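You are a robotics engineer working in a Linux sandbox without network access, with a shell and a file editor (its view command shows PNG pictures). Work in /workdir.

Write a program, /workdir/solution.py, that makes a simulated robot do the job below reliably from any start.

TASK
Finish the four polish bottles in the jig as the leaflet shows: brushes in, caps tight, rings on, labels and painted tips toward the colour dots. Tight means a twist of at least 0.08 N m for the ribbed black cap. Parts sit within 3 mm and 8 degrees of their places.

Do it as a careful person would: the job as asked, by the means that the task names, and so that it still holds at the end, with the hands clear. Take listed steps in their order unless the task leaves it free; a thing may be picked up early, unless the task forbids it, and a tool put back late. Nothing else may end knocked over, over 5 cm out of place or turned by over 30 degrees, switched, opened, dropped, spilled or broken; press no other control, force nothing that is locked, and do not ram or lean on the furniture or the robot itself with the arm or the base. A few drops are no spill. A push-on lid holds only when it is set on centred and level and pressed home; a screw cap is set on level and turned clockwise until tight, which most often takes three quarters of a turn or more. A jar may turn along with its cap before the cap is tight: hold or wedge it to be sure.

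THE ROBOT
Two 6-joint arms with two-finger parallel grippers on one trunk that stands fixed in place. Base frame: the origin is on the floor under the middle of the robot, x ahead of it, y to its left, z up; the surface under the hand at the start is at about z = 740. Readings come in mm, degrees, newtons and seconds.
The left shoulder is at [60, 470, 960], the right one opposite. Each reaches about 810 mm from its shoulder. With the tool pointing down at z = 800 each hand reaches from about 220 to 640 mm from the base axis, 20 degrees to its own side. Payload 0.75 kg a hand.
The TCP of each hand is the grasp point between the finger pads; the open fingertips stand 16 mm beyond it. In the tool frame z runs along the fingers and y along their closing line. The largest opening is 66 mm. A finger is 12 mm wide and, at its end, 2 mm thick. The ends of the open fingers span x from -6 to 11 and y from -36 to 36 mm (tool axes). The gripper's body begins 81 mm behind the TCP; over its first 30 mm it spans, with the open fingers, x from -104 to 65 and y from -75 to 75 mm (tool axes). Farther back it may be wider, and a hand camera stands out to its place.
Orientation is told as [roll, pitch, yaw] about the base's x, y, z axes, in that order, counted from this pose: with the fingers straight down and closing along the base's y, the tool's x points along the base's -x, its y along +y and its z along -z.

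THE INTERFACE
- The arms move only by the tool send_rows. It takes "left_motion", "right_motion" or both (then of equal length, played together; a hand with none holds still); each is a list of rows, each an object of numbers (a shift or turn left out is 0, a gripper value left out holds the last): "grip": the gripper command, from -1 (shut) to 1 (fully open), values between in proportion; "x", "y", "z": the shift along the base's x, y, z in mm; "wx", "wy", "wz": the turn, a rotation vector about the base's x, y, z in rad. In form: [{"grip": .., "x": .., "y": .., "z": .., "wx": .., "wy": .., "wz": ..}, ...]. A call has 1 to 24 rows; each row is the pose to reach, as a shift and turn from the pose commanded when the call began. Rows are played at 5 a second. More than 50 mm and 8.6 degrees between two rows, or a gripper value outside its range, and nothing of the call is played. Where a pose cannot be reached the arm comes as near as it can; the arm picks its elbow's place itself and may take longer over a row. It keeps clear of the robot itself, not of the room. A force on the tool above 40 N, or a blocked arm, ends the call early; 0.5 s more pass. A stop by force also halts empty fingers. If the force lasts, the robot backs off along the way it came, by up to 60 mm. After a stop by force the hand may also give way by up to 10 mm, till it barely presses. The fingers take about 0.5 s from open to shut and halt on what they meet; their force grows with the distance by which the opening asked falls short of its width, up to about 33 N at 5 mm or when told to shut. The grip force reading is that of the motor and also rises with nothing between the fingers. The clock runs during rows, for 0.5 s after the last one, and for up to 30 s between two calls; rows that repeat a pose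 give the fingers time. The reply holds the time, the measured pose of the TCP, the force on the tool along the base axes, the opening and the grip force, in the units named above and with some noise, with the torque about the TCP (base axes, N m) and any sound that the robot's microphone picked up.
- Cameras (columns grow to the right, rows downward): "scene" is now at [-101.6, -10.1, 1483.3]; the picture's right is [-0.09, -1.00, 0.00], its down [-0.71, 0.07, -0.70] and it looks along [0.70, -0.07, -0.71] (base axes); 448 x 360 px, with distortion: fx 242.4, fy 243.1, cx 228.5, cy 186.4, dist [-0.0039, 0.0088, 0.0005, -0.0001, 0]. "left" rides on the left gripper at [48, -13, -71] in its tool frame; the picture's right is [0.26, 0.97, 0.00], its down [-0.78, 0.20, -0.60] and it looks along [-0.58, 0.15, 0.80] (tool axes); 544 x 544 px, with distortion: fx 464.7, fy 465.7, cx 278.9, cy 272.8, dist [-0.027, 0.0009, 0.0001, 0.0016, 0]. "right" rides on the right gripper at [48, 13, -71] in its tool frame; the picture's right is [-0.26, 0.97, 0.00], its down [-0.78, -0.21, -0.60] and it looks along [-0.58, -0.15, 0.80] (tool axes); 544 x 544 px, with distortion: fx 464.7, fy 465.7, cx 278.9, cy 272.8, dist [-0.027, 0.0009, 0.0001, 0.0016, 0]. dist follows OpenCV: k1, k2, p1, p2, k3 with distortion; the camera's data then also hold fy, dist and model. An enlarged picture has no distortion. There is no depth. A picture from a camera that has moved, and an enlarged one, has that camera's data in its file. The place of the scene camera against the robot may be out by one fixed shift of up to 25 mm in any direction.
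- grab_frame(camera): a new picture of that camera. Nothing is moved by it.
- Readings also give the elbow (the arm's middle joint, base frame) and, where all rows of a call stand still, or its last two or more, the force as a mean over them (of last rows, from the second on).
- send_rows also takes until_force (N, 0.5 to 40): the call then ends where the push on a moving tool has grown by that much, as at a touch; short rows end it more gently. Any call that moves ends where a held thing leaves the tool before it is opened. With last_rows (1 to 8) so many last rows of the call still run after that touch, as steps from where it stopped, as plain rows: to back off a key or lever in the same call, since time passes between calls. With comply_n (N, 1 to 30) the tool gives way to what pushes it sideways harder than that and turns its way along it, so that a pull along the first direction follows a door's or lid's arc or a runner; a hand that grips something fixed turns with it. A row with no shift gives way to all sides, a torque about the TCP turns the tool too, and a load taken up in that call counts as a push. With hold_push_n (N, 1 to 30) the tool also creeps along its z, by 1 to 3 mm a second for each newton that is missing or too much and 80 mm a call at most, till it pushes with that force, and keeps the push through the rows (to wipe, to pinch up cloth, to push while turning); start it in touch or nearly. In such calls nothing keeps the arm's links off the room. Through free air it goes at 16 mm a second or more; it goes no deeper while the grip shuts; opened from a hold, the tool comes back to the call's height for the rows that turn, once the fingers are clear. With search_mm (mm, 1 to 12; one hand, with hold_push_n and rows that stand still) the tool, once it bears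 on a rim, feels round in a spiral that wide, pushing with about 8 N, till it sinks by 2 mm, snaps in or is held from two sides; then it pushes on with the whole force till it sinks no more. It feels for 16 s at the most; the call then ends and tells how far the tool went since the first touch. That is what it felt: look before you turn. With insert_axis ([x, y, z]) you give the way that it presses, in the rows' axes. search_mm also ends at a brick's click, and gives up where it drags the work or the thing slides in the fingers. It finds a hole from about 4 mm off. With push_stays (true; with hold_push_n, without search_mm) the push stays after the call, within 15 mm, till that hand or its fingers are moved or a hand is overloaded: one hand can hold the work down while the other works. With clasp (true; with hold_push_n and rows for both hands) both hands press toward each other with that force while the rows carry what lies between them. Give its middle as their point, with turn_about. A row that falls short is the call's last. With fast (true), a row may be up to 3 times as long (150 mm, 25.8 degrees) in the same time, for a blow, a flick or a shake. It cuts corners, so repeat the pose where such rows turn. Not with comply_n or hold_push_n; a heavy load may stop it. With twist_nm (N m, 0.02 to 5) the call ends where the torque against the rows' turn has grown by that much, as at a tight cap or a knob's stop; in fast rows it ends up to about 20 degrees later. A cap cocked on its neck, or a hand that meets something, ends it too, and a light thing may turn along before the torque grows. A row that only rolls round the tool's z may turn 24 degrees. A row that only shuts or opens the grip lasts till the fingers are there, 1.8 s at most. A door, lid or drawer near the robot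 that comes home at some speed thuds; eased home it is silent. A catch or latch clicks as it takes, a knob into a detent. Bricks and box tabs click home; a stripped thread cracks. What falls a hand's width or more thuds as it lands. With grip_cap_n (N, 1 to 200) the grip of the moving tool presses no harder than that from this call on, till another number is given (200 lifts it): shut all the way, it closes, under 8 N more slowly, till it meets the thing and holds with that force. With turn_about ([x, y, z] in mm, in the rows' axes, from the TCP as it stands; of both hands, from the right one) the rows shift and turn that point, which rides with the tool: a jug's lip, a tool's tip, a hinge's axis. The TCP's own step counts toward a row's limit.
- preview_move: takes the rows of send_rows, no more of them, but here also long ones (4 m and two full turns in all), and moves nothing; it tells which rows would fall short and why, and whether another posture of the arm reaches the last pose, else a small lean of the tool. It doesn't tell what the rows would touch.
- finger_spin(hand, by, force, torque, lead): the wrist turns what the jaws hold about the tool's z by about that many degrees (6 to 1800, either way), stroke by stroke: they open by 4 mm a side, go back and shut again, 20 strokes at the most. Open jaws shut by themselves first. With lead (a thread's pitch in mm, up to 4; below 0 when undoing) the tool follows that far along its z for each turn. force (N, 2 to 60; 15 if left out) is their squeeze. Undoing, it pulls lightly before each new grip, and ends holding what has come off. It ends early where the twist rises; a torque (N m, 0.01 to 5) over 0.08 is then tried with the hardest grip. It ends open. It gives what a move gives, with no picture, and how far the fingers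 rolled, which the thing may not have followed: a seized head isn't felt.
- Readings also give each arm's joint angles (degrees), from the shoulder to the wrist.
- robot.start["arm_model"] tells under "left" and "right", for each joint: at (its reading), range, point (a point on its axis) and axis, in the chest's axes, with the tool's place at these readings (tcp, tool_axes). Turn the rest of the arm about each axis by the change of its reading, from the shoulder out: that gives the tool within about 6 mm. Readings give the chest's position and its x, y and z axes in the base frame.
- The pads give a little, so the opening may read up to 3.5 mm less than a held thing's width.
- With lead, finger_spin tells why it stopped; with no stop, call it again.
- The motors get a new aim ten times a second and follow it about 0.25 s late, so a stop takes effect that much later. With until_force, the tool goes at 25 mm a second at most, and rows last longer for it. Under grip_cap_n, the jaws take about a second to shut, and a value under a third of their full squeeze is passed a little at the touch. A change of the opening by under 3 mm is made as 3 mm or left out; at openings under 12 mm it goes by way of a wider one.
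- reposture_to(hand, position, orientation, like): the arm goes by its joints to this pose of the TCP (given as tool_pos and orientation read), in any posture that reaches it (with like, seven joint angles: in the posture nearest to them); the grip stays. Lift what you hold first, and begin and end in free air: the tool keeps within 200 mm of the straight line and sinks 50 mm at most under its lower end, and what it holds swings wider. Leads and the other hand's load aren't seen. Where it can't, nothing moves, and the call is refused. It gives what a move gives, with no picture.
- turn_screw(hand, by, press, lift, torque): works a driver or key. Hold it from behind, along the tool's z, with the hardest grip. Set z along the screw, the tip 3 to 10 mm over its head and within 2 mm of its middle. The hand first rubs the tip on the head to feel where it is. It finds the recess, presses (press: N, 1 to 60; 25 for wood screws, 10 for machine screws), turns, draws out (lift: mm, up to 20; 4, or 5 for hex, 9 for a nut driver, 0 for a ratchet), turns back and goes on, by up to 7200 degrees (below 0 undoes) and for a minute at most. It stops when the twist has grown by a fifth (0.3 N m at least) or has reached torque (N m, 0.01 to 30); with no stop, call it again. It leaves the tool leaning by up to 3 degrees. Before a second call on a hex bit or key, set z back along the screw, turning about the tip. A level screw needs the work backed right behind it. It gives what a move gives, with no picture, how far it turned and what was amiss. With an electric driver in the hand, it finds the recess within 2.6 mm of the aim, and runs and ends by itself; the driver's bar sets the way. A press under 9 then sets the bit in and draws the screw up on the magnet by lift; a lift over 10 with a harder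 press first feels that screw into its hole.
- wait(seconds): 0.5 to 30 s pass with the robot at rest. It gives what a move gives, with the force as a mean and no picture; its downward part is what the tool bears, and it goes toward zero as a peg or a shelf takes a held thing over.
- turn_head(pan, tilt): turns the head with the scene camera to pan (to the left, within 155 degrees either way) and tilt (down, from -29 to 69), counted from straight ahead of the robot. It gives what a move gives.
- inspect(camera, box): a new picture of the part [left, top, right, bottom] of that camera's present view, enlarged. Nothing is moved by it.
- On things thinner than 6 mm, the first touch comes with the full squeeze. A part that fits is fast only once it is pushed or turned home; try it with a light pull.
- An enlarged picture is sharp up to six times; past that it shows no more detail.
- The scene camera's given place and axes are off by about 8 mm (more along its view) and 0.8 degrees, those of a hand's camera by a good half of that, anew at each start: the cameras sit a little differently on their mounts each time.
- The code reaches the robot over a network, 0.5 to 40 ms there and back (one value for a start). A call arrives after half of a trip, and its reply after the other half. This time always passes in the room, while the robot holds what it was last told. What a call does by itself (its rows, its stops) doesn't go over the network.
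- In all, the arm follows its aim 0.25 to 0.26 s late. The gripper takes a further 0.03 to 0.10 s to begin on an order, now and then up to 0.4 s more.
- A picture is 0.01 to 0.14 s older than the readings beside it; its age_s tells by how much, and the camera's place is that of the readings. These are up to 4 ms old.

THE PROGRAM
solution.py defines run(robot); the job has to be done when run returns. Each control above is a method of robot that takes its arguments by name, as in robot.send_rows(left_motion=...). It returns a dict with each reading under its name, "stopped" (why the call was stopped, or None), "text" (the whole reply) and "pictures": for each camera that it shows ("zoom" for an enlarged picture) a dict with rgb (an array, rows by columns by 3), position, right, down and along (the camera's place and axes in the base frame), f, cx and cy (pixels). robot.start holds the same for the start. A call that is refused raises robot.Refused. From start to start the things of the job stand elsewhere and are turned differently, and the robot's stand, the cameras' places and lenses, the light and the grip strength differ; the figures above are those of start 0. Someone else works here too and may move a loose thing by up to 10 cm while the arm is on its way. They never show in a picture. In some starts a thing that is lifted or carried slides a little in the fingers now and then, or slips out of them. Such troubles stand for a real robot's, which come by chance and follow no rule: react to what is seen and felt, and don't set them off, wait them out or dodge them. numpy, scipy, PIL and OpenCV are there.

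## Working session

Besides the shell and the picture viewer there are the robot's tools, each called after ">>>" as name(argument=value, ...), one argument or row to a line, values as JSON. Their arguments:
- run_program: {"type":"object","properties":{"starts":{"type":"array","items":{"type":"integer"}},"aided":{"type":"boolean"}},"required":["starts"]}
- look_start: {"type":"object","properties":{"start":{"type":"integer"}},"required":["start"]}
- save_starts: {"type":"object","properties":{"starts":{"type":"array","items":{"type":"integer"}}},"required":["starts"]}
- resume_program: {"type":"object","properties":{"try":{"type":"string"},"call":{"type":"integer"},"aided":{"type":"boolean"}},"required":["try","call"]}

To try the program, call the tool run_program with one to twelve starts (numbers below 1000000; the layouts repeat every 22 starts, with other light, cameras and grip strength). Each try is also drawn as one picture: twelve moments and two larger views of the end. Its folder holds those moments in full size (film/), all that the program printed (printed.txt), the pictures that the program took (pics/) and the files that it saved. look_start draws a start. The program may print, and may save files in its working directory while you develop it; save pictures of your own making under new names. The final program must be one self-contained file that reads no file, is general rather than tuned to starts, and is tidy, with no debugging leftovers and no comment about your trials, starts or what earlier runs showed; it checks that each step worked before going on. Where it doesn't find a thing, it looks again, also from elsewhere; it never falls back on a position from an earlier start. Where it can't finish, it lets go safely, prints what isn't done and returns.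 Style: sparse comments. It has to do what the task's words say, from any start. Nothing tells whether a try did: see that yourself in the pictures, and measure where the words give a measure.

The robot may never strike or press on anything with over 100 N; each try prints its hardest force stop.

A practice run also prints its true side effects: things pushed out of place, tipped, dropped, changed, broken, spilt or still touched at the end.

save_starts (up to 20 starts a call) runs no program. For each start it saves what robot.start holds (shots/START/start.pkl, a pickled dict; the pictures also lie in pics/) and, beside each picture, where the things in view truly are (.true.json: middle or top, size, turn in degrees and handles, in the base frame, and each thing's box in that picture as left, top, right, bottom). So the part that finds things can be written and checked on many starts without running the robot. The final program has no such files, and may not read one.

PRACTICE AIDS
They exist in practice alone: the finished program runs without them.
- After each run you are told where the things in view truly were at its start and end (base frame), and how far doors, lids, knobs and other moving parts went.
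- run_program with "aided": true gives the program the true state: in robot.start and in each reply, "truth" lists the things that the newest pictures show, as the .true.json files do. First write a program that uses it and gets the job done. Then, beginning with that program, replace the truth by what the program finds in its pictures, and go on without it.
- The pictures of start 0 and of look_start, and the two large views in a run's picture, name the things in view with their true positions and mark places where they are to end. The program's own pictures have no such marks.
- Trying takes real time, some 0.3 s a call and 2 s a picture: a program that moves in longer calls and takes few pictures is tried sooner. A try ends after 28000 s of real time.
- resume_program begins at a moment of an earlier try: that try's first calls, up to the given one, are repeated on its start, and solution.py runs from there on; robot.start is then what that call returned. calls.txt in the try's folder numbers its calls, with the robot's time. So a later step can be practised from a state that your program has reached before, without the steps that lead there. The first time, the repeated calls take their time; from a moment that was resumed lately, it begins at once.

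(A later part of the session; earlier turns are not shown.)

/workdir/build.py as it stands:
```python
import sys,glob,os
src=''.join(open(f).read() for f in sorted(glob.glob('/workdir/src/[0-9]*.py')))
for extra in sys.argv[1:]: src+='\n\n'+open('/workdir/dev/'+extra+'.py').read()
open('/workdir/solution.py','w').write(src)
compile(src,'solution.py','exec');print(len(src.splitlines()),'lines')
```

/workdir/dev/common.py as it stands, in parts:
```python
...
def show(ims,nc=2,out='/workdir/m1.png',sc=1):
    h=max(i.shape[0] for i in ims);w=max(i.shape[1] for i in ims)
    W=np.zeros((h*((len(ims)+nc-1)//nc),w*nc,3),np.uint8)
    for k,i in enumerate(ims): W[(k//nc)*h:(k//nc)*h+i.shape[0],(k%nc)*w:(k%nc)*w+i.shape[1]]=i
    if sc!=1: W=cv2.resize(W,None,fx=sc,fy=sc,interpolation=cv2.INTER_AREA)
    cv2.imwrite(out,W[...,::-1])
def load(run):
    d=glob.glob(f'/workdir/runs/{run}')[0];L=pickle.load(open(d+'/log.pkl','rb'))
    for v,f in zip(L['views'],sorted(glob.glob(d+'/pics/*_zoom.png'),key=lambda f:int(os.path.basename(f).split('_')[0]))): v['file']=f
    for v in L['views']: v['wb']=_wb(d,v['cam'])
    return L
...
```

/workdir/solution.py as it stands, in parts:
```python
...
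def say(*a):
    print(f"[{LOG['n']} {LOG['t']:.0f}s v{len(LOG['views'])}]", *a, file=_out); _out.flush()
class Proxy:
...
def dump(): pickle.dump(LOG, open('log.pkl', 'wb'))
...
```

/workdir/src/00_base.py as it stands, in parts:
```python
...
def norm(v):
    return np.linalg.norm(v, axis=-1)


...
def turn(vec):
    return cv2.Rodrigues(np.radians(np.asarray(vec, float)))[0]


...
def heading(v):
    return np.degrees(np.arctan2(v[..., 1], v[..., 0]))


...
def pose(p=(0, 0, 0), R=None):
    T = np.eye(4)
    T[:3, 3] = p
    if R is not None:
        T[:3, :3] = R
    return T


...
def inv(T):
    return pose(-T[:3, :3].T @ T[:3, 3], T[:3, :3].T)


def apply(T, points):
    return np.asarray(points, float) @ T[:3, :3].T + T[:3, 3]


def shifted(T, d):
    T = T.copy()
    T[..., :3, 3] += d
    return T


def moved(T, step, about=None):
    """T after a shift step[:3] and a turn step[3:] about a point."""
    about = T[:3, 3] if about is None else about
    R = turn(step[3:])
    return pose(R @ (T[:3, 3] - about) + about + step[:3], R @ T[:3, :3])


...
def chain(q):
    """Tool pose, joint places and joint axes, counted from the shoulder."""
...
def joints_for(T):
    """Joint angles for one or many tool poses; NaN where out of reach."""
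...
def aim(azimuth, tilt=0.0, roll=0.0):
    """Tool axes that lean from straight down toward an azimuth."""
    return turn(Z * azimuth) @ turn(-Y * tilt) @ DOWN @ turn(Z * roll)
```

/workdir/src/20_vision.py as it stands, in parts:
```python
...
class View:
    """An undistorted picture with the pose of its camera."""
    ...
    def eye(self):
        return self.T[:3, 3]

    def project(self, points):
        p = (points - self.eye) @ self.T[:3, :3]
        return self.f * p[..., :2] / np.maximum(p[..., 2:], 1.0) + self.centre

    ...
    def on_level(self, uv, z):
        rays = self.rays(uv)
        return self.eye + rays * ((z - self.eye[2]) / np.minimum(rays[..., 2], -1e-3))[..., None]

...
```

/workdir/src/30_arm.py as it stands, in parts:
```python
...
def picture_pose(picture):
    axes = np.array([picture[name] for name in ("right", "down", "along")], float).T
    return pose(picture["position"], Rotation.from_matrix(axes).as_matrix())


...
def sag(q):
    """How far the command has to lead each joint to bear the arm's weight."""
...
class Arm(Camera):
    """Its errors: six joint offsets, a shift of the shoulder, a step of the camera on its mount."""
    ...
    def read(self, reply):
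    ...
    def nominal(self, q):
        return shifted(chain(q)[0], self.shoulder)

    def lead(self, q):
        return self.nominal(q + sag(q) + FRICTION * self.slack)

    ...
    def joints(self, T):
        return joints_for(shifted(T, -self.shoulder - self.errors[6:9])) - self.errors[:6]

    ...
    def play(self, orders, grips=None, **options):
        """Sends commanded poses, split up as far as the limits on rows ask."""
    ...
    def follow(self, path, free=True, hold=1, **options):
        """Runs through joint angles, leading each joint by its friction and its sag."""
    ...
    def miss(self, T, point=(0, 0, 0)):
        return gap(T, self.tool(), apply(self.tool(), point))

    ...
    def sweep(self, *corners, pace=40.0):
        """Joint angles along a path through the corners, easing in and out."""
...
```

```bash
cd /workdir; cat runs/012_start21/log.txt | sed 's/^\[[^]]*\]//' | awk '{printf "%s%s", $0, (NR%2? " |":"\n")}' | tr -s ' '
```

```text
 go left 297 108 0 [ 1.29 -0.9 2.16 -0.56 -0.29 0.16] | down [-0.46 1.54 -0.48 0.35 0.36 0.16]
 again [ 0.63 -2.51 0.17 -0.44 0.24 0.06] | shift [ 0.47 -1.74 0.17 -0.44 0.24 0.06]
 trim [ 1.59 -0.58 0.79 -0.21 0.07 0.06] | trim [-1.22 2.88 -0.56 0.59 0.8 0.06]
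 step [ 1.27 -0.8 0.17 -0.52 0.12 -0.24] | step [-0.84 0.03 1.37 -0.48 0.53 0.06]
 step [-0.25 1.43 -1.2 -0.06 0.4 0.26] | go left 297 -36 0 [-0.15 -0.23 -0.91 0.13 -0.06 0.32]
 down [-1.12 0.76 -0.29 0.2 0.3 -0.28] | again [ 3.04 -3.91 3.28 -1.03 -0.64 -0.28]
 shift [ 2.4 -3.47 3.28 -1.03 -0.64 -0.28] | trim [-2.88 4.74 -2.2 0.61 0.35 0.42]
 trim [ 0.21 -1.19 2.8 -0.19 -0.08 -0.08] | step [ 0.88 -0.53 -1.3 -0.09 -0.04 0.02]
 step [ 0.59 0.76 -2.3 0.33 0.24 0.12] | step [-1.28 -0.02 -1.37 0.18 0.61 -0.38]
 go left 297 -108 12 [-1.37 -0.61 1.86 0.29 0.33 -0.45] | down [-0.08 -0.66 1.19 0.06 0.13 0.07]
 again [ 0.79 0.03 -0.58 -0.11 -0.26 0.14] | shift [ 1.93 -0.82 -0.58 -0.11 -0.26 0.14]
 trim [-0.59 1.66 -1.14 0.3 0.33 0.05] | trim [-0.32 -1.08 2.11 -0.2 0.23 0.13]
 step [-0.07 0.03 -2.87 -0.31 -0.02 -0.33] | step [ 1.03 -0.71 3.53 -0.37 -0.15 -0.2 ]
 step [-0.69 -0.45 1.11 -0.31 0.51 0.37] | go left 297 0 45 [-1.28 0.54 -2.74 0.4 -0.11 -0.36]
 down [-1.82 -0.05 -1.7 -1.54 -0.95 -0.6 ] | again [ 0.39 -1. 1.12 -1.25 -0.63 -0.14]
 shift [-0.36 -0.95 1.12 -1.25 -0.63 -0.14] | trim [ 1.56 -1.18 2.29 -0.3 -0.3 0.01]
 trim [-0.32 -1.71 2.67 -0.3 -0.07 0.03] | step [-1.28 -1.25 -2.13 1.37 -2.49 -2.96]
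 step [-2.7 -1.69 2.35 0.57 -0.69 -0.52] | step [ 3.29 1.77 0.14 0.31 -0.28 0.5 ]
 go left 330 300 0 [-0.56 0.91 -1.58 0.44 0.35 0.27] | down [-0.68 -2.52 2.58 -0.32 -0.16 -0.13]
 again [ 0.61 -0.12 3.02 0.25 -0.43 -0.23] | shift [ 0.35 -1.62 3.02 0.25 -0.43 -0.23]
 trim [ 0.74 0.95 3.29 -0.09 0.11 0.27] | trim [ 0.74 0.88 3.39 -0.19 0.12 0.27]
 step [ 0.54 -0.27 0.08 -0.39 0.14 -0.13] | step [-1.98 -0.44 -0.35 -0.64 0.58 0.27]
 step [-0.2 1.18 -1.11 -0.18 0.22 -0.23] | go right 297 108 0 [ 0.67 0.9 1.31 -0.01 -0.22 0.17]
 down [-0.67 -0.78 0.39 0.18 0.09 -0.23] | again [ 0.71 0.08 0.58 0.4 -0.14 0.17]
 shift [ 0.06 -0.3 0.58 0.4 -0.14 0.17] | trim [-0.41 -0.43 0.58 0.36 -0.05 0.07]
 trim [ 0.15 -0.3 0.58 0.4 -0.14 -0.03] | step [ 0.28 0.34 -0.11 0.18 0.09 -0.13]
 step [ 0.68 0.84 -0.41 0.18 0.09 -0.13] | step [ 0.91 1.06 1.27 0.49 -0.1 -0.13]
 go right 297 -36 0 [-0.82 -0.39 -2.08 -0.41 0.02 -0.05] | down [ 0.06 0.19 1.3 -0.02 0.1 0.45]
 again [ 0.87 2.79 1.56 0.71 0.04 -0.04] | shift [ 2.12 2.64 1.56 0.71 0.04 -0.04]
 trim [-0.02 -1.32 1.6 -0.23 0.67 -0.04] | trim [ 0.08 -1.22 1.5 -0.23 0.67 -0.04]
 step [ 0.72 0.87 -2.73 0.32 0.47 -0.05] | step [-1.04 -0.66 -0.12 0.14 0.84 -0.05]
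 step [ 0.03 -1.56 -1.51 -0.02 0.61 0.05] | go right 297 -108 12 [-1.4 -1.96 -4.44 -0.37 0.15 -0.1 ]
 down [ 0.24 -0.27 0.6 0.04 0.09 0.03] | again [-1.33 0.38 0.62 0.41 0.47 0.03]
 shift [-2.13 0.81 0.62 0.41 0.47 0.03] | trim [ 0.94 1.45 1.16 0.61 -0.36 0.08]
 trim [-0.32 -0.18 3.38 -0.15 0.17 0.03] | step [ 0.97 2.57 -0.46 0.5 -0.1 0.03]
 step [ 0.36 -3.24 -5.48 -0.94 0.07 -0.06] | step [ 0.36 1.1 2.89 -0.02 0.22 -0.15]
 go right 297 0 45 [ 0.01 0.69 2.32 0.35 -0.42 0.03] | down [-0.35 0.01 -1.01 1.2 -1.6 0.8 ]
 again [-0.6 0.76 -0.12 1.85 -0.77 -0.22] | shift [-0.48 -0.13 -0.12 1.85 -0.77 -0.22]
 trim [ 0.49 0.74 1.76 0.41 -0.52 0.33] | trim [-0.82 0.28 0.84 0.01 0.23 -0.07]
 step [-1.98 0. -1.01 -0.74 0.53 0.09] | step [-0.02 0.16 0.35 -0.6 0.05 -0.12]
 step [ 0.29 -1.5 -1.4 -0.86 0.38 -0.64] | go right 330 300 0 [ 2.41 -1.24 -0.91 -0.34 0.13 0.05]
 down [-0.1 0.36 1.42 0.36 0.01 -0.25] | again [ 0.17 0.47 0.11 0.51 -0.37 -0.35]
 shift [-0.38 0.74 0.11 0.51 -0.37 -0.35] | trim [-0.27 -0.24 -0.33 0.02 -0.72 0.54]
 trim [-1.48 -0.98 -0.32 -0.21 -0.4 0.04] | step [ 1.75 1.08 0.57 0.02 -0.72 0.04]
 step [ 0.76 0.2 0.68 -0.38 -0.15 -0.05] | step [ 0.08 0.5 -0.42 -0.24 -0.17 -0.05]
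```

```bash
cd /workdir; cat > dev/e2.py <<'E'
def run(robot):
    robot=Proxy(robot); arm=Arm(robot,'left'); r=Arm(robot,'right')
    r.follow(r.sweep(r.joints(pose((330,-440,930),aim(20)))),free=False)
    p=np.array([297,60,860.]);q0=arm.joints(pose(p,aim(heading(p-arm.shoulder))))
    arm.follow(arm.sweep(q0),free=False);out=[]
    c=joints_for(shifted(arm.order,-arm.shoulder))
    for j,d in enumerate((.1,.25,.2,.12,.1,.12)):
        for k in [1]*9+[0]+[-1]*11+[0]+[1]*2:
            c=c+np.eye(6)[j]*d*k
            arm.play([arm.nominal(c)]*(2 if k else 10))
            out.append((j,k,c,arm.q,arm.reply['left_tool_pos'],arm.reply['left_joint angles'],arm.reply['left_contact_force']))
    pickle.dump(out,open('o.pkl','wb'))
E
python3 build.py log e2
```

```text
1226 lines
```

>>> run_program(
  starts=[21],
  aided=true,
)

```text
start 21: the program ran to its end; ended at 159 s after 146 calls; force stops 0; side effects: none; picture: runs/013_start21/film.png
truly, at the start (base frame, mm): capping jig middle [578.0, 59.0, 752.0], turned 82.0 degrees; square pink bottle middle [574.0, 284.0, 772.0], turned -4.0 degrees; pink swatch ring middle [542.0, 348.0, 753.0], turned -90.0 degrees; square teal bottle middle [477.0, 272.0, 772.0], turned -90.0 degrees; teal swatch ring middle [692.0, 364.0, 753.0], turned 14.0 degrees; square purple bottle middle [633.0, 257.0, 772.0], turned 114.0 degrees; bottle brush middle [609.0, -209.0, 778.0], turned -90.0 degrees; purple swatch ring middle [476.0, 348.0, 753.0], turned -90.0 degrees; square orange bottle middle [525.0, 242.0, 772.0], turned -164.0 degrees; bottle brush middle [675.0, -209.0, 778.0], turned -90.0 degrees; orange swatch ring middle [643.0, 352.0, 753.0], turned -178.0 degrees; ribbed black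 cap middle [515.0, -338.0, 750.0], turned -46.0 degrees; ribbed black cap middle [419.0, -209.0, 750.0], turned -176.0 degrees; ribbed black cap middle [412.0, -263.0, 750.0], turned -156.0 degrees; ribbed black cap middle [551.0, -157.0, 750.0], turned 80.0 degrees; bottle board middle [576.0, 310.0, 744.0], turned -90.0 degrees
truly, at the end (base frame, mm): capping jig middle [578.0, 59.0, 752.0], turned 82.0 degrees; square pink bottle middle [574.0, 284.0, 772.0], turned -4.0 degrees; pink swatch ring middle [542.0, 348.0, 753.0], turned -90.0 degrees; square teal bottle middle [477.0, 272.0, 772.0], turned -90.0 degrees; teal swatch ring middle [692.0, 364.0, 753.0], turned 14.0 degrees; square purple bottle middle [633.0, 257.0, 772.0], turned 114.0 degrees; bottle brush middle [609.0, -209.0, 778.0], turned -90.0 degrees; purple swatch ring middle [476.0, 348.0, 753.0], turned -90.0 degrees; square orange bottle middle [525.0, 242.0, 772.0], turned -164.0 degrees; bottle brush middle [675.0, -209.0, 778.0], turned -90.0 degrees; orange swatch ring middle [643.0, 352.0, 753.0], turned -178.0 degrees; ribbed black cap middle [515.0, -338.0, 750.0], turned -46.0 degrees; ribbed black cap middle [419.0, -209.0, 750.0], turned -176.0 degrees; ribbed black cap middle [412.0, -263.0, 750.0], turned -156.0 degrees; ribbed black cap middle [551.0, -157.0, 750.0], turned 80.0 degrees; black powder jar middle [446.0, -490.0, 761.0], turned -90.0 degrees
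```

```bash
cd /workdir; python3 - <<'E'
import pickle,numpy as np
np.set_printoptions(precision=2,suppress=True,linewidth=220)
o=pickle.load(open('runs/013_start21/o.pkl','rb'))
for j in range(6):
    L=[x for x in o if x[0]==j];c=np.array([x[2] for x in L]);q=np.array([x[3] for x in L])
    print(j,'cmd',np.round((c[:,j]-q[0,j])*100).astype(int));print('  q  ',np.round((q[:,j]-q[0,j])*100).astype(int));print('  others range',np.ptp(q,axis=0))
E
```

```text
0 cmd [-20 -10   0  10  20  30  40  50  60  60  50  40  30  20  10   0 -10 -20 -30 -40 -50 -50 -40 -30]
  q   [  0   0   0   0   3   7   3   3  19  22  22  23  22  21  22  21   7   5  -6 -18 -28 -30 -32 -32]
  others range [0.55 0.28 0.44 0.55 0.57 0.48]
1 cmd [ -69  -44  -19    6   31   56   81  106  131  131  106   81   56   31    6  -19  -44  -69  -94 -119 -144 -144 -119  -94]
  q   [  0  34  32  54 113 117 158 180 219 218 219 221 224 222 220 199 166 147 137  83  74  63  60  55]
  others range [0.08 2.24 0.19 0.22 0.75 0.3 ]
2 cmd [-34 -14   6  26  46  66  86 106 126 126 106  86  66  46  26   6 -14 -34 -54 -74 -94 -94 -74 -54]
  q   [  0  -3  22  46  45  73  84 127 128 139 136 135 137 123  99  71  57   4  19   5 -30 -35 -27 -22]
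  others range [0.07 0.21 1.75 0.22 0.65 0.12]
3 cmd [  1  13  25  37  49  61  73  85  97  97  85  73  61  49  37  25  13   1 -11 -23 -35 -35 -23 -11]
  q   [ 0  0  0 56 44 67 78 78 78 78 78 78 78 78 67 67 11 11  0  0  0  0  0  0]
  others range [0.06 0.09 0.18 0.78 0.5  0.2 ]
4 cmd [ 18  28  38  48  58  68  78  88  98  98  88  78  68  58  48  38  28  18   8  -2 -12 -12  -2   8]
  q   [  0  -1  48  48  48  50  86  86  87  90  92  92  92 103 106  37  36  37  37  50   0  -3  -4  -4]
  others range [0.05 0.07 0.18 0.33 1.1  0.1 ]
5 cmd [ 19  31  43  55  67  79  91 103 115 115 103  91  79  67  55  43  31  19   7  -5 -17 -17  -5   7]
  q   [  0   1  21  21  21  21  48  48  95  95  95  95  95  92  92  93  83  83   7   9  -6  -6  -6 -12]
  others range [0.06 0.1  0.23 0.34 0.59 1.07]
```

```bash
cd /workdir; python3 - <<'E'
import pickle,numpy as np
np.set_printoptions(precision=2,suppress=True,linewidth=220)
o=pickle.load(open('runs/013_start21/o.pkl','rb'))
c0=o[0][2]
for j in (0,4):
    for x in [x for x in o if x[0]==j]: print(x[1],*np.round((x[2]-x[3])*100).astype(int),'|',*np.array(x[5])[[0,1,3,4,5,6]],'|',*x[4],'|',*x[6])
E
head -c 1500 runs/013_start21/calls.txt
```

```text
1 -20 -70 -79 22 11 1 | 60.0 30.5 85.0 0.2 64.3 -0.3 | 297.3 58.6 858.9 | -4.3 8.6 0.3
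1 -10 -76 -68 22 -15 -8 | 60.0 30.6 84.9 0.2 64.5 -0.3 | 297.1 58.9 859.0 | -5.2 7.8 1.1
1 0 -86 -50 22 -23 -8 | 60.0 30.7 84.7 0.2 64.6 -0.3 | 297.4 58.4 859.0 | -2.4 5.1 0.6
1 10 -88 -46 22 -25 -9 | 60.0 30.7 84.7 0.2 64.7 -0.3 | 297.5 58.3 859.0 | -5.7 7.2 0.4
1 17 -91 -41 22 -27 -12 | 59.9 30.7 84.7 0.2 64.7 -0.4 | 297.8 58.3 859.0 | -3.0 4.9 2.1
1 23 -89 -43 22 -27 -15 | 59.9 30.7 84.7 0.2 64.7 -0.4 | 298.0 58.5 859.1 | -3.6 5.8 0.8
1 37 -91 -39 -33 -29 22 | 59.9 30.7 84.6 -0.3 64.6 -0.1 | 299.3 59.1 859.1 | -3.0 4.5 1.1
1 47 -93 -35 -33 -30 22 | 59.9 30.8 84.6 -0.3 64.7 -0.1 | 299.4 59.0 859.1 | -3.6 5.4 1.0
1 41 -93 -41 -22 26 22 | 59.7 30.8 84.6 -0.2 64.2 -0.1 | 301.0 58.1 858.8 | 0.8 -2.6 1.4
0 38 -98 -39 -22 19 19 | 59.7 30.8 84.7 -0.2 64.2 -0.1 | 301.1 58.4 858.5 | 0.6 -2.4 0.3
-1 28 -98 -42 -22 21 18 | 59.7 30.8 84.7 -0.2 64.2 -0.1 | 301.1 58.5 858.4 | 0.5 -2.4 1.9
-1 17 -96 -45 -22 22 28 | 59.7 30.8 84.7 -0.2 64.2 -0.1 | 301.1 58.6 858.4 | 1.3 -1.4 1.1
-1 8 -90 -53 -22 25 29 | 59.7 30.8 84.7 -0.2 64.2 -0.1 | 300.9 58.8 858.5 | 1.1 -1.9 0.5
-1 -1 -92 -50 -22 14 19 | 59.7 30.8 84.7 -0.2 64.3 -0.1 | 300.7 59.0 858.5 | -0.3 1.6 0.2
-1 -12 -91 -54 -22 16 19 | 59.7 30.8 84.7 -0.2 64.3 -0.1 | 300.7 59.1 858.4 | 1.2 -1.9 0.3
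-1 -21 -90 -55 -22 17 20 | 59.7 30.8 84.7 -0.2 64.3 -0.1 | 300.6 59.1 858.4 | -0.3 2.2 0.3
-1 -17 -93 -46 -22 -19 24 | 59.9 30.8 84.7 -0.2 64.5 -0.1 | 299.2 59.2 858.6 | -1.5 4.5 -0.1
-1 -25 -94 -45 -22 -20 25 | 59.9 30.8 84.7 -0.2 64.5 -0.1 | 299.1 59.1 858.6 | -2.0 3.8 0.0
-1 -24 -98 -41 -22 -19 26 | 60.0 30.8 84.7 -0.2 64.5 -0.1 | 298.4 58.5 858.4 | -1.8 2.7 1.0
-1 -22 -96 -46 -22 -7 19 | 60.1 30.8 84.7 -0.2 64.5 -0.1 | 297.6 57.8 858.4 | -0.9 2.5 -0.2
-1 -22 -91 -52 -22 -6 29 | 60.2 30.8 84.7 -0.2 64.5 0.0 | 296.8 57.6 858.5 | -1.2 3.6 0.3
0 -20 -93 -48 -22 -7 31 | 60.2 30.8 84.7 -0.2 64.5 0.0 | 296.7 57.4 858.5 | -1.4 3.0 -0.3
1 -8 -94 -47 -22 -8 32 | 60.3 30.8 84.7 -0.2 64.5 0.0 | 296.6 57.3 858.5 | -1.2 2.3 0.7
1 2 -94 -47 -22 -8 32 | 60.3 30.8 84.6 -0.2 64.5 0.0 | 296.6 57.3 858.5 | -1.2 2.9 1.5
1 -1 -127 -39 -11 18 5 | 60.3 31.1 84.6 -0.1 64.3 -0.2 | 296.7 56.9 856.1 | 2.0 -3.6 0.4
1 -2 -126 -42 -11 29 4 | 60.2 31.1 84.7 -0.1 64.3 -0.2 | 296.7 57.0 856.1 | 1.9 -2.3 0.4
1 0 -130 -38 -11 -10 6 | 60.2 31.1 84.6 -0.1 64.8 -0.2 | 295.8 58.3 855.9 | -0.8 3.6 -1.5
1 0 -130 -38 -11 0 6 | 60.2 31.1 84.6 -0.1 64.8 -0.2 | 295.8 58.3 855.9 | -0.6 -0.4 -0.2
1 0 -130 -38 -11 10 6 | 60.3 31.1 84.6 -0.1 64.8 -0.2 | 295.8 58.3 855.9 | 0.5 0.9 -0.8
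1 0 -133 -34 -11 18 6 | 60.2 31.1 84.6 -0.1 64.8 -0.2 | 295.9 58.2 855.9 | 1.4 -1.8 0.0
1 0 -126 -44 -11 -9 6 | 60.3 31.1 84.6 -0.1 65.2 -0.2 | 295.0 59.7 856.0 | -0.7 0.1 -0.6
1 0 -126 -44 -11 1 6 | 60.3 31.1 84.6 -0.1 65.2 -0.2 | 295.0 59.7 856.0 | -0.7 0.8 -1.4
1 1 -127 -41 -11 10 7 | 60.3 31.1 84.6 -0.1 65.2 -0.2 | 295.0 59.6 856.0 | -1.5 0.9 0.4
0 0 -127 -39 -11 8 6 | 60.3 31.1 84.6 -0.1 65.2 -0.2 | 295.1 59.6 856.1 | -0.1 0.3 -0.1
-1 0 -128 -36 -11 -5 6 | 60.3 31.1 84.6 -0.1 65.3 -0.2 | 295.1 59.5 856.2 | -0.3 0.2 -0.1
-1 0 -128 -36 -11 -15 6 | 60.3 31.1 84.6 -0.1 65.3 -0.2 | 295.1 59.5 856.2 | -0.3 1.1 -0.3
-1 0 -128 -36 -11 -25 6 | 60.3 31.1 84.6 -0.1 65.3 -0.2 | 295.1 59.5 856.2 | -0.4 0.3 -1.2
-1 1 -127 -36 -11 -46 6 | 60.3 31.1 84.6 -0.1 65.4 -0.2 | 294.9 59.8 856.3 | -3.1 5.1 -0.4
-1 1 -128 -32 -11 -59 7 | 60.3 31.1 84.5 -0.1 65.4 -0.2 | 294.9 59.7 856.4 | -2.8 5.5 -0.2
-1 4 -125 -33 -22 0 14 | 60.3 31.1 84.6 -0.2 64.7 -0.2 | 296.2 57.7 856.5 | 1.6 -2.1 0.2
-1 4 -126 -34 -22 -8 14 | 60.3 31.1 84.6 -0.2 64.7 -0.2 | 296.2 57.7 856.4 | 1.3 -2.8 -0.2
-1 4 -125 -33 -22 -20 14 | 60.3 31.1 84.6 -0.2 64.7 -0.2 | 296.2 57.7 856.5 | -0.7 1.2 0.2
-1 4 -125 -33 -22 -30 14 | 60.3 31.1 84.6 -0.2 64.7 -0.2 | 296.2 57.7 856.5 | -0.9 0.0 -0.5
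-1 4 -127 -29 -22 -53 14 | 60.3 31.1 84.5 -0.2 64.8 -0.2 | 296.1 57.9 856.6 | -2.5 5.5 -0.6
-1 1 -129 -26 11 -13 7 | 60.3 31.1 84.5 0.1 64.3 -0.2 | 296.3 55.9 856.5 | 2.3 -3.6 0.7
0 1 -128 -31 11 -9 7 | 60.3 31.1 84.6 0.1 64.3 -0.2 | 296.2 56.0 856.4 | 1.0 -3.5 -0.2
1 1 -126 -34 11 2 7 | 60.3 31.1 84.6 0.1 64.3 -0.2 | 296.2 56.1 856.4 | 1.6 -3.0 1.4
1 1 -126 -34 11 12 7 | 60.3 31.1 84.6 0.1 64.3 -0.2 | 296.2 56.1 856.4 | 0.7 -3.1 0.2
1 4.4 s send_rows
2 7.9 s send_rows
3 8.8 s send_rows
4 9.7 s send_rows
5 10.6 s send_rows
6 11.5 s send_rows
7 12.4 s send_rows
8 13.4 s send_rows
9 14.3 s send_rows
10 15.2 s send_rows
11 16.1 s send_rows
12 18.6 s send_rows
13 19.5 s send_rows
14 20.4 s send_rows
15 21.4 s send_rows
16 22.3 s send_rows
17 23.2 s send_rows
18 24.1 s send_rows
19 25.0 s send_rows
20 25.9 s send_rows
21 26.8 s send_rows
22 27.7 s send_rows
23 28.7 s send_rows
24 31.2 s send_rows
25 32.1 s send_rows
26 33.0 s send_rows
27 33.9 s send_rows
28 34.8 s send_rows
29 35.8 s send_rows
30 36.7 s send_rows
31 37.6 s send_rows
32 38.5 s send_rows
33 39.4 s send_rows
34 40.3 s send_rows
35 41.3 s send_rows
36 43.9 s send_rows
37 44.8 s send_rows
38 45.7 s send_rows
39 46.6 s send_rows
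40 47.5 s send_rows
41 48.4 s send_rows
42 49.3 s send_rows
43 50.3 s send_rows
44 51.2 s send_rows
45 52.1 s send_rows
46 53.0 s send_rows
47 53.9 s send_rows
48 56.4 s send_rows
49 57.4 s send_rows
50 58.3 s send_rows
51 59.2 s send_rows
52 60.1 s send_rows
53 61.0 s send_rows
54 61.9 s send_rows
55 62.8 s send_rows
56 63.7 s send_rows
57 64.7 s send_rows
58 65.6 s send_rows
59 66.5 s send_rows
60 69.0 s send_rows
61 69.9 s send_rows
62 70.8 s send_rows
63 71.7 s send_rows
64 72.7 s send_rows
65 73.6 s send_rows
66 74.5 s send_rows
67 75.4 s send_rows
68 76.3 s send_rows
69 77.2 s send_rows
70 78.1 s send_rows
71 79.0 s send_rows
72 81.6 s send_rows
73 82.5 s send_rows
74 83.4 s send_rows
75 84.3 s send_rows
76 85.2 s sen
```

```bash
cd /workdir; cat > dev/e3.py <<'E'
def run(robot):
    robot=Proxy(robot); arm=Arm(robot,'left'); r=Arm(robot,'right')
    r.follow(r.sweep(r.joints(pose((330,-440,930),aim(20)))),free=False)
    p=np.array([480,190,860.]);q0=arm.joints(pose(p,aim(heading(p-arm.shoulder))))
    arm.follow(arm.sweep(q0),free=False);out=[]
    c=joints_for(shifted(arm.order,-arm.shoulder))
    for j,d in ((4,.15),(3,.15),(0,.15),(1,.4)):
        for k in [1]*6+[-1]*8+[1]*2:
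            c=c+np.eye(6)[j]*d*k
            arm.play([arm.nominal(c)]*2)
            g=robot.inspect(camera='left',box=[100,0,440,340]);pic=g['pictures']['zoom']
            out.append((j,k,c,arm.q,pic,arm.reply['left_contact_force']))
    pickle.dump(out,open('o.pkl','wb'))
E
python3 build.py log e3
```

```text
1227 lines
```

>>> run_program(
  starts=[21],
  aided=true,
)

```text
start 21: the program ran to its end; ended at 67 s after 130 calls; force stops 0; side effects: none; picture: runs/014_start21/film.png
truly, at the start (base frame, mm): capping jig middle [578.0, 59.0, 752.0], turned 82.0 degrees; square pink bottle middle [574.0, 284.0, 772.0], turned -4.0 degrees; pink swatch ring middle [542.0, 348.0, 753.0], turned -90.0 degrees; square teal bottle middle [477.0, 272.0, 772.0], turned -90.0 degrees; teal swatch ring middle [692.0, 364.0, 753.0], turned 14.0 degrees; square purple bottle middle [633.0, 257.0, 772.0], turned 114.0 degrees; bottle brush middle [609.0, -209.0, 778.0], turned -90.0 degrees; purple swatch ring middle [476.0, 348.0, 753.0], turned -90.0 degrees; square orange bottle middle [525.0, 242.0, 772.0], turned -164.0 degrees; bottle brush middle [675.0, -209.0, 778.0], turned -90.0 degrees; orange swatch ring middle [643.0, 352.0, 753.0], turned -178.0 degrees; ribbed black cap middle [515.0, -338.0, 750.0], turned -46.0 degrees; ribbed black cap middle [419.0, -209.0, 750.0], turned -176.0 degrees; ribbed black cap middle [412.0, -263.0, 750.0], turned -156.0 degrees; ribbed black cap middle [551.0, -157.0, 750.0], turned 80.0 degrees; bottle board middle [576.0, 310.0, 744.0], turned -90.0 degrees
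truly, at the end (base frame, mm): capping jig middle [578.0, 59.0, 752.0], turned 82.0 degrees; square pink bottle middle [574.0, 284.0, 772.0], turned -4.0 degrees; pink swatch ring middle [542.0, 348.0, 753.0], turned -90.0 degrees; square teal bottle middle [477.0, 272.0, 772.0], turned -90.0 degrees; teal swatch ring middle [692.0, 364.0, 753.0], turned 14.0 degrees; square purple bottle middle [633.0, 257.0, 772.0], turned 114.0 degrees; bottle brush middle [609.0, -209.0, 778.0], turned -90.0 degrees; purple swatch ring middle [476.0, 348.0, 753.0], turned -90.0 degrees; square orange bottle middle [525.0, 242.0, 772.0], turned -164.0 degrees; bottle brush middle [675.0, -209.0, 778.0], turned -90.0 degrees; orange swatch ring middle [643.0, 352.0, 753.0], turned -178.0 degrees; ribbed black cap middle [515.0, -338.0, 750.0], turned -46.0 degrees; ribbed black cap middle [419.0, -209.0, 750.0], turned -176.0 degrees; ribbed black cap middle [412.0, -263.0, 750.0], turned -156.0 degrees; ribbed black cap middle [551.0, -157.0, 750.0], turned 80.0 degrees; bottle board middle [576.0, 310.0, 744.0], turned -90.0 degrees
```

```bash
cd /workdir; cat > dev/c1.py <<'E'
exec(open('/workdir/dev/common.py').read())
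o=pickle.load(open('runs/014_start21/o.pkl','rb'))
g=lambda p:cv2.cvtColor(p['rgb'],cv2.COLOR_RGB2GRAY)
p0=o[0][4];v0=View(p0['rgb'],p0['f'],(p0['cx'],p0['cy']),picture_pose(p0))
m=np.zeros(g(p0).shape,np.uint8);m[:300]=1
pts=cv2.goodFeaturesToTrack(g(p0),80,.03,8,mask=m);P=v0.on_level(pts[:,0],760);print(len(pts))
mount=inv(chain(o[0][3])[0])@shifted(v0.T,-np.array([60,470,960.]))
def proj(q):
    v0.T=shifted(chain(q)[0]@mount,np.array([60,470,960.]));return v0.project(P)
J=np.stack([(proj(o[0][3]+np.eye(6)[j]*.1)-proj(o[0][3])).mean(0)*10 for j in range(6)],1)
for j in (4,3,0,1):
    d=J[:,j]/(J[:,j]@J[:,j]);rows=[]
    for x in [x for x in o if x[0]==j]:
        p1,st,_=cv2.calcOpticalFlowPyrLK(g(p0),g(x[4]),pts,None,winSize=(25,25),maxLevel=3)
        rows.append([x[2][j]-o[0][2][j],np.median(proj(x[3])-pts[:,0],0)@d,np.median((p1-pts)[:,0],0)@d])
    R=np.round(np.array(rows)*100).astype(int);R-=R[0]
    for n,r in zip(('cmd ','read','seen'),R.T): print(j,n,*['%4d'%v for v in r])
E
python3 dev/c1.py
```

```text
4
4 cmd     0   15   30   45   60   75   60   45   30   15    0  -15  -30  -45  -30  -15
4 read    0   -9   20   12   12   75   53   10   -8   -6   -5  -56  -54  -62  -61  -66
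4 seen    0    5    6    3  -52  -15   41    0   -1    1   -2  -35  -32   -5  -42    0
3 cmd     0   15   30   45   60   75   60   45   30   15    0  -15  -30  -45  -30  -15
3 read    0   -3   20   20   82   80   80   77   77   24   23  -13  -13  -13  -15  -17
3 seen    0  -19   -3   -3   25   23   23   22   -3   -1   -3  -20  -20  -20   -2  -21
0 cmd     0   15   30   45   60   75   60   45   30   15    0  -15  -30  -45  -30  -15
0 read    0    1   11   19   37   50   50   49   48   45   43   19    8  -17  -21  -23
0 seen    0    8    2   11   20   24   23   22   22   22   13   10    5  -14   -7   -3
1 cmd     0   40   80  120  160  200  160  120   80   40    0  -40  -80 -120  -80  -40
1 read    0   38   80  114  149  183  202  200  204  202  131  111   66   24   24   15
1 seen    0   -1   29  -20  -13  -15  -16  -15  -15  -15  -20  -19   14    2   13   -5
```

```bash
cd /workdir; cat > dev/c1.py <<'E'
exec(open('/workdir/dev/common.py').read())
o=pickle.load(open('runs/014_start21/o.pkl','rb'))
show([o[0][4]['rgb']],1,sc=.6)
E
python3 dev/c1.py
```

```text
(no output)
```

View /workdir/m1.png

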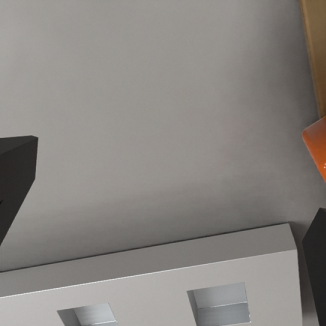

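```bash
cd /workdir; cat > dev/c1.py <<'E'
exec(open('/workdir/dev/common.py').read())
o=pickle.load(open('runs/014_start21/o.pkl','rb'))
g=lambda p:cv2.GaussianBlur(np.float32(cv2.cvtColor(p['rgb'],cv2.COLOR_RGB2GRAY)),(0,0),1.5)
p0=o[0][4];v0=View(p0['rgb'],p0['f'],(p0['cx'],p0['cy']),picture_pose(p0))
x0,y0,x1,y1=300,465,430,505
pts=np.array([[365,485.]]);P=v0.on_level(pts,765);tp=g(p0)[y0:y1,x0:x1]
mount=inv(chain(o[0][3])[0])@shifted(v0.T,-np.array([60,470,960.]))
def proj(q):
    v0.T=shifted(chain(q)[0]@mount,np.array([60,470,960.]));return v0.project(P)
J=np.stack([(proj(o[0][3]+np.eye(6)[j]*.1)-proj(o[0][3])).mean(0)*10 for j in range(6)],1)
def seen(p):
    im=g(p);_,s,_,c=cv2.minMaxLoc(cv2.matchTemplate(im[400:,230:490],tp,cv2.TM_CCOEFF_NORMED))
    W=np.float32([[1,0,c[0]+230],[0,1,c[1]+400]]);W=cv2.findTransformECC(tp,im,W,cv2.MOTION_TRANSLATION)[1];return W[:,2]-(x0,y0)
for j in (4,3,0,1):
    d=J[:,j]/(J[:,j]@J[:,j]);rows=[]
    for x in [x for x in o if x[0]==j]:
        try: s=seen(x[4])
        except Exception: s=np.zeros(2)
        rows.append([x[2][j]-o[0][2][j],(proj(x[3])-pts)[0]@d,s@d])
    R=np.round(np.array(rows)*100).astype(int);R-=R[0]
    for n,r in zip(('cmd ','read','seen'),R.T): print(j,n,*['%4d'%v for v in r])
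E
python3 dev/c1.py
```

```text
4 cmd     0   15   30   45   60   75   60   45   30   15    0  -15  -30  -45  -30  -15
4 read    0   -9   15    8    8   70   50    6  -13  -11   -9  -58  -56  -65  -63  -68
4 seen    0   -6   19   11   12   71   54    7  -10   -8   -6  -55  -52  -60  -59  -64
3 cmd     0   15   30   45   60   75   60   45   30   15    0  -15  -30  -45  -30  -15
3 read    0   -5   18   17   78   76   76   71   71   22   21  -18  -19  -19  -21  -23
3 seen    0   -2   13   12   63   60   59   57   56   18   15  -27  -28  -29  -30  -30
0 cmd     0   15   30   45   60   75   60   45   30   15    0  -15  -30  -45  -30  -15
0 read    0    0   10   18   36   47   48   48   46   45   43   20   10  -18  -22  -23
0 seen    0    0   10   20   39   50   51   51   50   47   44   24   12  -14  -19  -21
1 cmd     0   40   80  120  160  200  160  120   80   40    0  -40  -80 -120  -80  -40
1 read    0   37   79  116  150  188  202  200  202  202  136  113   69   24   22   15
1 seen    0   38   76  118  151 -168 -141 -142 -128 -131  135  115   75   23   22   16
```

```bash
cd /workdir; cat > dev/e4.py <<'E'
def run(robot):
    robot=Proxy(robot); arm=Arm(robot,'left'); r=Arm(robot,'right')
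    r.follow(r.sweep(r.joints(pose((330,-440,930),aim(20)))),free=False);pt=(3.4,0,30)
    for p,tilt in (((297,60,860.),0),((297,-36,860.),30)):
        p=np.array(p);T=pose(p,aim(heading(p-arm.shoulder),tilt));q0=arm.joints(T)
        arm.follow(arm.sweep(q0),free=False);c=q0+sag(q0)
        def rep(name,f,n=8):
            E=[];Q=[]
            for k in range(n): f(k);E.append(arm.miss(T,pt)[:3]);Q.append(arm.q-q0)
            say(name,'mean',np.mean(E,0),'sd',np.std(E,0),'| q mean',np.mean(Q,0),'sd',np.std(Q,0))
        rep('same',lambda k:arm.play([arm.nominal(c)]*2))
        d=np.array([.8,-1.6,-1.,1.2,1.2,1.2])
        rep('kick',lambda k:arm.play([arm.nominal(c+d*a) for a in (1,1,0,0)]))
        rep('ramp',lambda k:arm.play([arm.nominal(c+d*a) for a in (1,1,.75,.5,.25,0,0)]))
        rep('decay',lambda k:arm.play([arm.nominal(c+d*a) for a in (1,-.8,.65,-.5,.4,-.3,.2,-.1,0,0)]))
        rep('vert',lambda k:arm.play([shifted(arm.nominal(c),Z*a) for a in (20,20,15,10,5,0,0)]))
        rep('fastvert',lambda k:arm.play([shifted(arm.nominal(c),Z*a) for a in (20,20,0,0)]))
        for gain in (.4,.8):
            E=[]
            arm.play([shifted(arm.order,(3,-3,0))]*2)
            for k in range(14):
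                m=arm.miss(T,pt);arm.play([shifted(arm.order,gain*m[:3]*(1,1,0))]);E.append(norm(arm.miss(T,pt)[:2]))
            say('integ',gain,np.round(E,1))
E
python3 build.py log e4
```

```text
1237 lines
```

>>> run_program(
  starts=[21],
  aided=true,
)

```text
start 21: the program ran to its end; ended at 212 s after 159 calls; force stops 0; side effects: none; picture: runs/015_start21/film.png
truly, at the start (base frame, mm): capping jig middle [578.0, 59.0, 752.0], turned 82.0 degrees; square pink bottle middle [574.0, 284.0, 772.0], turned -4.0 degrees; pink swatch ring middle [542.0, 348.0, 753.0], turned -90.0 degrees; square teal bottle middle [477.0, 272.0, 772.0], turned -90.0 degrees; teal swatch ring middle [692.0, 364.0, 753.0], turned 14.0 degrees; square purple bottle middle [633.0, 257.0, 772.0], turned 114.0 degrees; bottle brush middle [609.0, -209.0, 778.0], turned -90.0 degrees; purple swatch ring middle [476.0, 348.0, 753.0], turned -90.0 degrees; square orange bottle middle [525.0, 242.0, 772.0], turned -164.0 degrees; bottle brush middle [675.0, -209.0, 778.0], turned -90.0 degrees; orange swatch ring middle [643.0, 352.0, 753.0], turned -178.0 degrees; ribbed black cap middle [515.0, -338.0, 750.0], turned -46.0 degrees; ribbed black cap middle [419.0, -209.0, 750.0], turned -176.0 degrees; ribbed black cap middle [412.0, -263.0, 750.0], turned -156.0 degrees; ribbed black cap middle [551.0, -157.0, 750.0], turned 80.0 degrees; bottle board middle [576.0, 310.0, 744.0], turned -90.0 degrees
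truly, at the end (base frame, mm): capping jig middle [578.0, 59.0, 752.0], turned 82.0 degrees; square pink bottle middle [574.0, 284.0, 772.0], turned -4.0 degrees; pink swatch ring middle [542.0, 348.0, 753.0], turned -90.0 degrees; square teal bottle middle [477.0, 272.0, 772.0], turned -90.0 degrees; teal swatch ring middle [692.0, 364.0, 753.0], turned 14.0 degrees; square purple bottle middle [633.0, 257.0, 772.0], turned 114.0 degrees; bottle brush middle [609.0, -209.0, 778.0], turned -90.0 degrees; purple swatch ring middle [476.0, 348.0, 753.0], turned -90.0 degrees; square orange bottle middle [525.0, 242.0, 772.0], turned -164.0 degrees; bottle brush middle [675.0, -209.0, 778.0], turned -90.0 degrees; orange swatch ring middle [643.0, 352.0, 753.0], turned -178.0 degrees; ribbed black cap middle [515.0, -338.0, 750.0], turned -46.0 degrees; ribbed black cap middle [419.0, -209.0, 750.0], turned -176.0 degrees; ribbed black cap middle [412.0, -263.0, 750.0], turned -156.0 degrees; ribbed black cap middle [551.0, -157.0, 750.0], turned 80.0 degrees; black powder jar middle [446.0, -490.0, 761.0], turned -90.0 degrees
```

```bash
cd /workdir; cat runs/015_start21/log.txt | sed 's/^\[[^]]*\]//' | tr -s ' '
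```

```text
 same mean [-0.28 -0.3 0.85] sd [0.07 0.2 0.13] | q mean [ 0.01 0.17 -0.11 0.08 0.1 -0.09] sd [0.02 0.02 0.04 0.05 0.04 0.04]
 kick mean [-3.5 0.96 -6.03] sd [0.62 0.26 0.4 ] | q mean [ 0.2 -0.65 -0.15 0.25 -0.05 0.09] sd [0.09 0.06 0.13 0.12 0.2 0.14]
 ramp mean [-4.18 1.76 -6.18] sd [0.32 0.31 0.45] | q mean [ 0.22 -0.49 -0.45 0.26 0.07 0.12] sd [0.04 0.07 0.09 0.11 0.14 0.11]
 decay mean [-1.33 0.57 -1.09] sd [0.59 0.47 0.34] | q mean [ 0.06 0.01 -0.24 0.11 0.09 -0.09] sd [0.03 0.07 0.12 0.12 0.13 0.1 ]
 vert mean [-2.68 2.52 -6.14] sd [0.18 0.2 0.37] | q mean [ 0.1 -0.51 -0.42 0.07 0.05 0.01] sd [0.02 0.07 0.08 0.05 0.07 0.06]
 fastvert mean [-2.28 2.47 -5.97] sd [0.3 0.54 0.49] | q mean [ 0.09 -0.51 -0.38 -0. 0.05 0.12] sd [0.02 0.06 0.17 0. 0.13 0.02]
 integ 0.4 [2.7 3.1 3.3 2.6 1. 1. 0.9 0.9 0.9 0.9 0.9 0.7 0.6 0.6]
 integ 0.8 [3.6 0.4 0.3 0.3 0.9 0.8 0.8 1.3 1.5 0.7 0.8 0.9 1.3 1.4]
 same mean [0.26 0.56 2.23] sd [0.14 0.07 0.11] | q mean [-0.11 0.38 -0.29 0.34 0.16 -0.56] sd [0.01 0.03 0.06 0.02 0.08 0.02]
 kick mean [-4.14 1.62 -7.93] sd [0.49 0.57 0.54] | q mean [ 0.2 -0.54 -0.45 0.56 0.21 -0.33] sd [0.07 0.08 0.2 0.15 0.22 0.31]
 ramp mean [-4.22 1.79 -7.77] sd [0.39 0.38 0.39] | q mean [ 0.24 -0.54 -0.37 0.35 0.01 -0.1 ] sd [0.06 0.09 0.16 0.16 0.2 0.18]
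 decay mean [-0.92 0.3 -1.15] sd [0.58 0.68 1.1 ] | q mean [ 0.07 -0.04 -0.14 0.02 0.08 -0.08] sd [0.04 0.08 0.09 0.22 0.21 0.25]
 vert mean [-2.27 3.17 -8.37] sd [0.21 0.39 0.28] | q mean [ 0.05 -0.45 -0.75 0.14 0.5 -0.3 ] sd [0.01 0.07 0.12 0.07 0.07 0.05]
 fastvert mean [-1.94 3.21 -8.57] sd [0.26 0.43 0.48] | q mean [ 0.01 -0.48 -0.74 0.15 0.54 -0.29] sd [0.02 0.08 0.14 0.1 0.09 0.1 ]
 integ 0.4 [3.2 3.2 3.2 1.9 0.3 0.3 0.3 0.4 0.5 0.5 0.5 0.7 0.7 1. ]
 integ 0.8 [2.3 2. 0.3 0.3 0.4 0.5 0.5 0.5 0.8 0.7 0.7 0.6 0.5 1.1]
```

```bash
cd /workdir; cat > dev/e4.py <<'E'
def run(robot):
    robot=Proxy(robot); arms=[Arm(robot,'left'),Arm(robot,'right')]; rng=np.random.default_rng(0);pt=(3.4,0,30)
    park=lambda arm:arm.follow(arm.sweep(arm.joints(pose((330,440*arm.side,930),aim(-20*arm.side)))))
    for arm in arms: park(arm)
    for arm in arms:
      for (x,y,tilt) in ((297,108,0),(297,-36,0),(297,-108,14),(297,0,45)):
        for side in (0,5):
            p=np.array([x,y*arm.side,860.]);az=heading(p-arm.shoulder)
            T=pose(p,aim(az,tilt,rng.uniform(-90,90)*(tilt==0)));tan=turn(Z*az)@Y
            arm.follow(arm.sweep(arm.joints(shifted(T,Z*30))));arm.follow([arm.joints(shifted(T,Z*h)) for h in (22,14,7,0)],free=False)
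            T=shifted(T,np.r_[rng.normal(0,1.,2),0]);E=[];D=[]
            for k in range(6):
                m=arm.miss(T,pt);E.append(norm(m[:2]))
                if E[-1]<.45 and abs(m[2])<1.5: break
                o=moved(arm.order,m*(.9,.9,.9,.6,.6,.6),apply(arm.order,pt))
                arm.play([shifted(o,Z*h+tan*side*s) for h,s in ((18,1),(18,1),(12,.5),(6,0),(0,0),(0,0))])
            else: E.append(norm(arm.miss(T,pt)[:2]))
            for k in range(3):
                T=shifted(T,-Z*3);arm.play([shifted(arm.order,-Z*3)]);m=arm.miss(T,pt);D.append((norm(m[:2]),m[2]))
            say(arm.name[0],y,tilt,'s',side,np.round(E,1),'down',*np.round(D,1).T,'rot %.1f'%norm(m[3:]))
            arm.order=arm.lead(arm.q)
      park(arm)
E
python3 build.py log e4
```

```text
1236 lines
```

>>> run_program(
  starts=[20],
  aided=true,
)

```text
start 20: the program ran to its end; ended at 266 s after 165 calls; force stops 0; side effects: none; picture: runs/016_start20/film.png
truly, at the start (base frame, mm): capping jig middle [544.0, 99.0, 752.0], turned -39.0 degrees; square pink bottle middle [669.0, 300.0, 772.0], turned -144.0 degrees; pink swatch ring middle [539.0, 378.0, 753.0], turned -101.0 degrees; square teal bottle middle [477.0, 272.0, 772.0], turned -90.0 degrees; teal swatch ring middle [656.0, 371.0, 753.0], turned 4.0 degrees; square purple bottle middle [731.0, 253.0, 765.0], turned 91.0 degrees; bottle brush middle [609.0, -209.0, 778.0], turned -90.0 degrees; purple swatch ring middle [478.0, 327.0, 753.0], turned 175.0 degrees; square orange bottle middle [543.0, 272.0, 772.0], turned -90.0 degrees; bottle brush middle [675.0, -209.0, 778.0], turned -90.0 degrees; orange swatch ring middle [608.0, 374.0, 753.0], turned -6.0 degrees; ribbed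 black cap middle [453.0, -243.0, 758.0], turned 22.0 degrees; ribbed black cap middle [561.0, -366.0, 750.0], turned 142.0 degrees; ribbed black cap middle [483.0, -179.0, 758.0], turned -67.0 degrees; ribbed black cap middle [526.0, -262.0, 758.0], turned 148.0 degrees; bottle board middle [576.0, 310.0, 744.0], turned -90.0 degrees
truly, at the end (base frame, mm): capping jig middle [544.0, 99.0, 752.0], turned -39.0 degrees; square pink bottle middle [669.0, 300.0, 772.0], turned -144.0 degrees; pink swatch ring middle [539.0, 378.0, 753.0], turned -101.0 degrees; square teal bottle middle [477.0, 272.0, 772.0], turned -90.0 degrees; teal swatch ring middle [656.0, 371.0, 753.0], turned 4.0 degrees; square purple bottle middle [731.0, 253.0, 765.0], turned 91.0 degrees; purple swatch ring middle [478.0, 327.0, 753.0], turned 175.0 degrees; square orange bottle middle [543.0, 272.0, 772.0], turned -90.0 degrees; orange swatch ring middle [608.0, 374.0, 753.0], turned -6.0 degrees; ribbed black cap middle [561.0, -366.0, 750.0], turned 142.0 degrees; ribbed black cap middle [483.0, -179.0, 758.0], turned -67.0 degrees; ribbed black cap middle [526.0, -262.0, 758.0], turned 148.0 degrees; bottle board middle [576.0, 310.0, 744.0], turned -90.0 degrees; brush board middle [576.0, -245.0, 765.0], turned -90.0 degrees
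```

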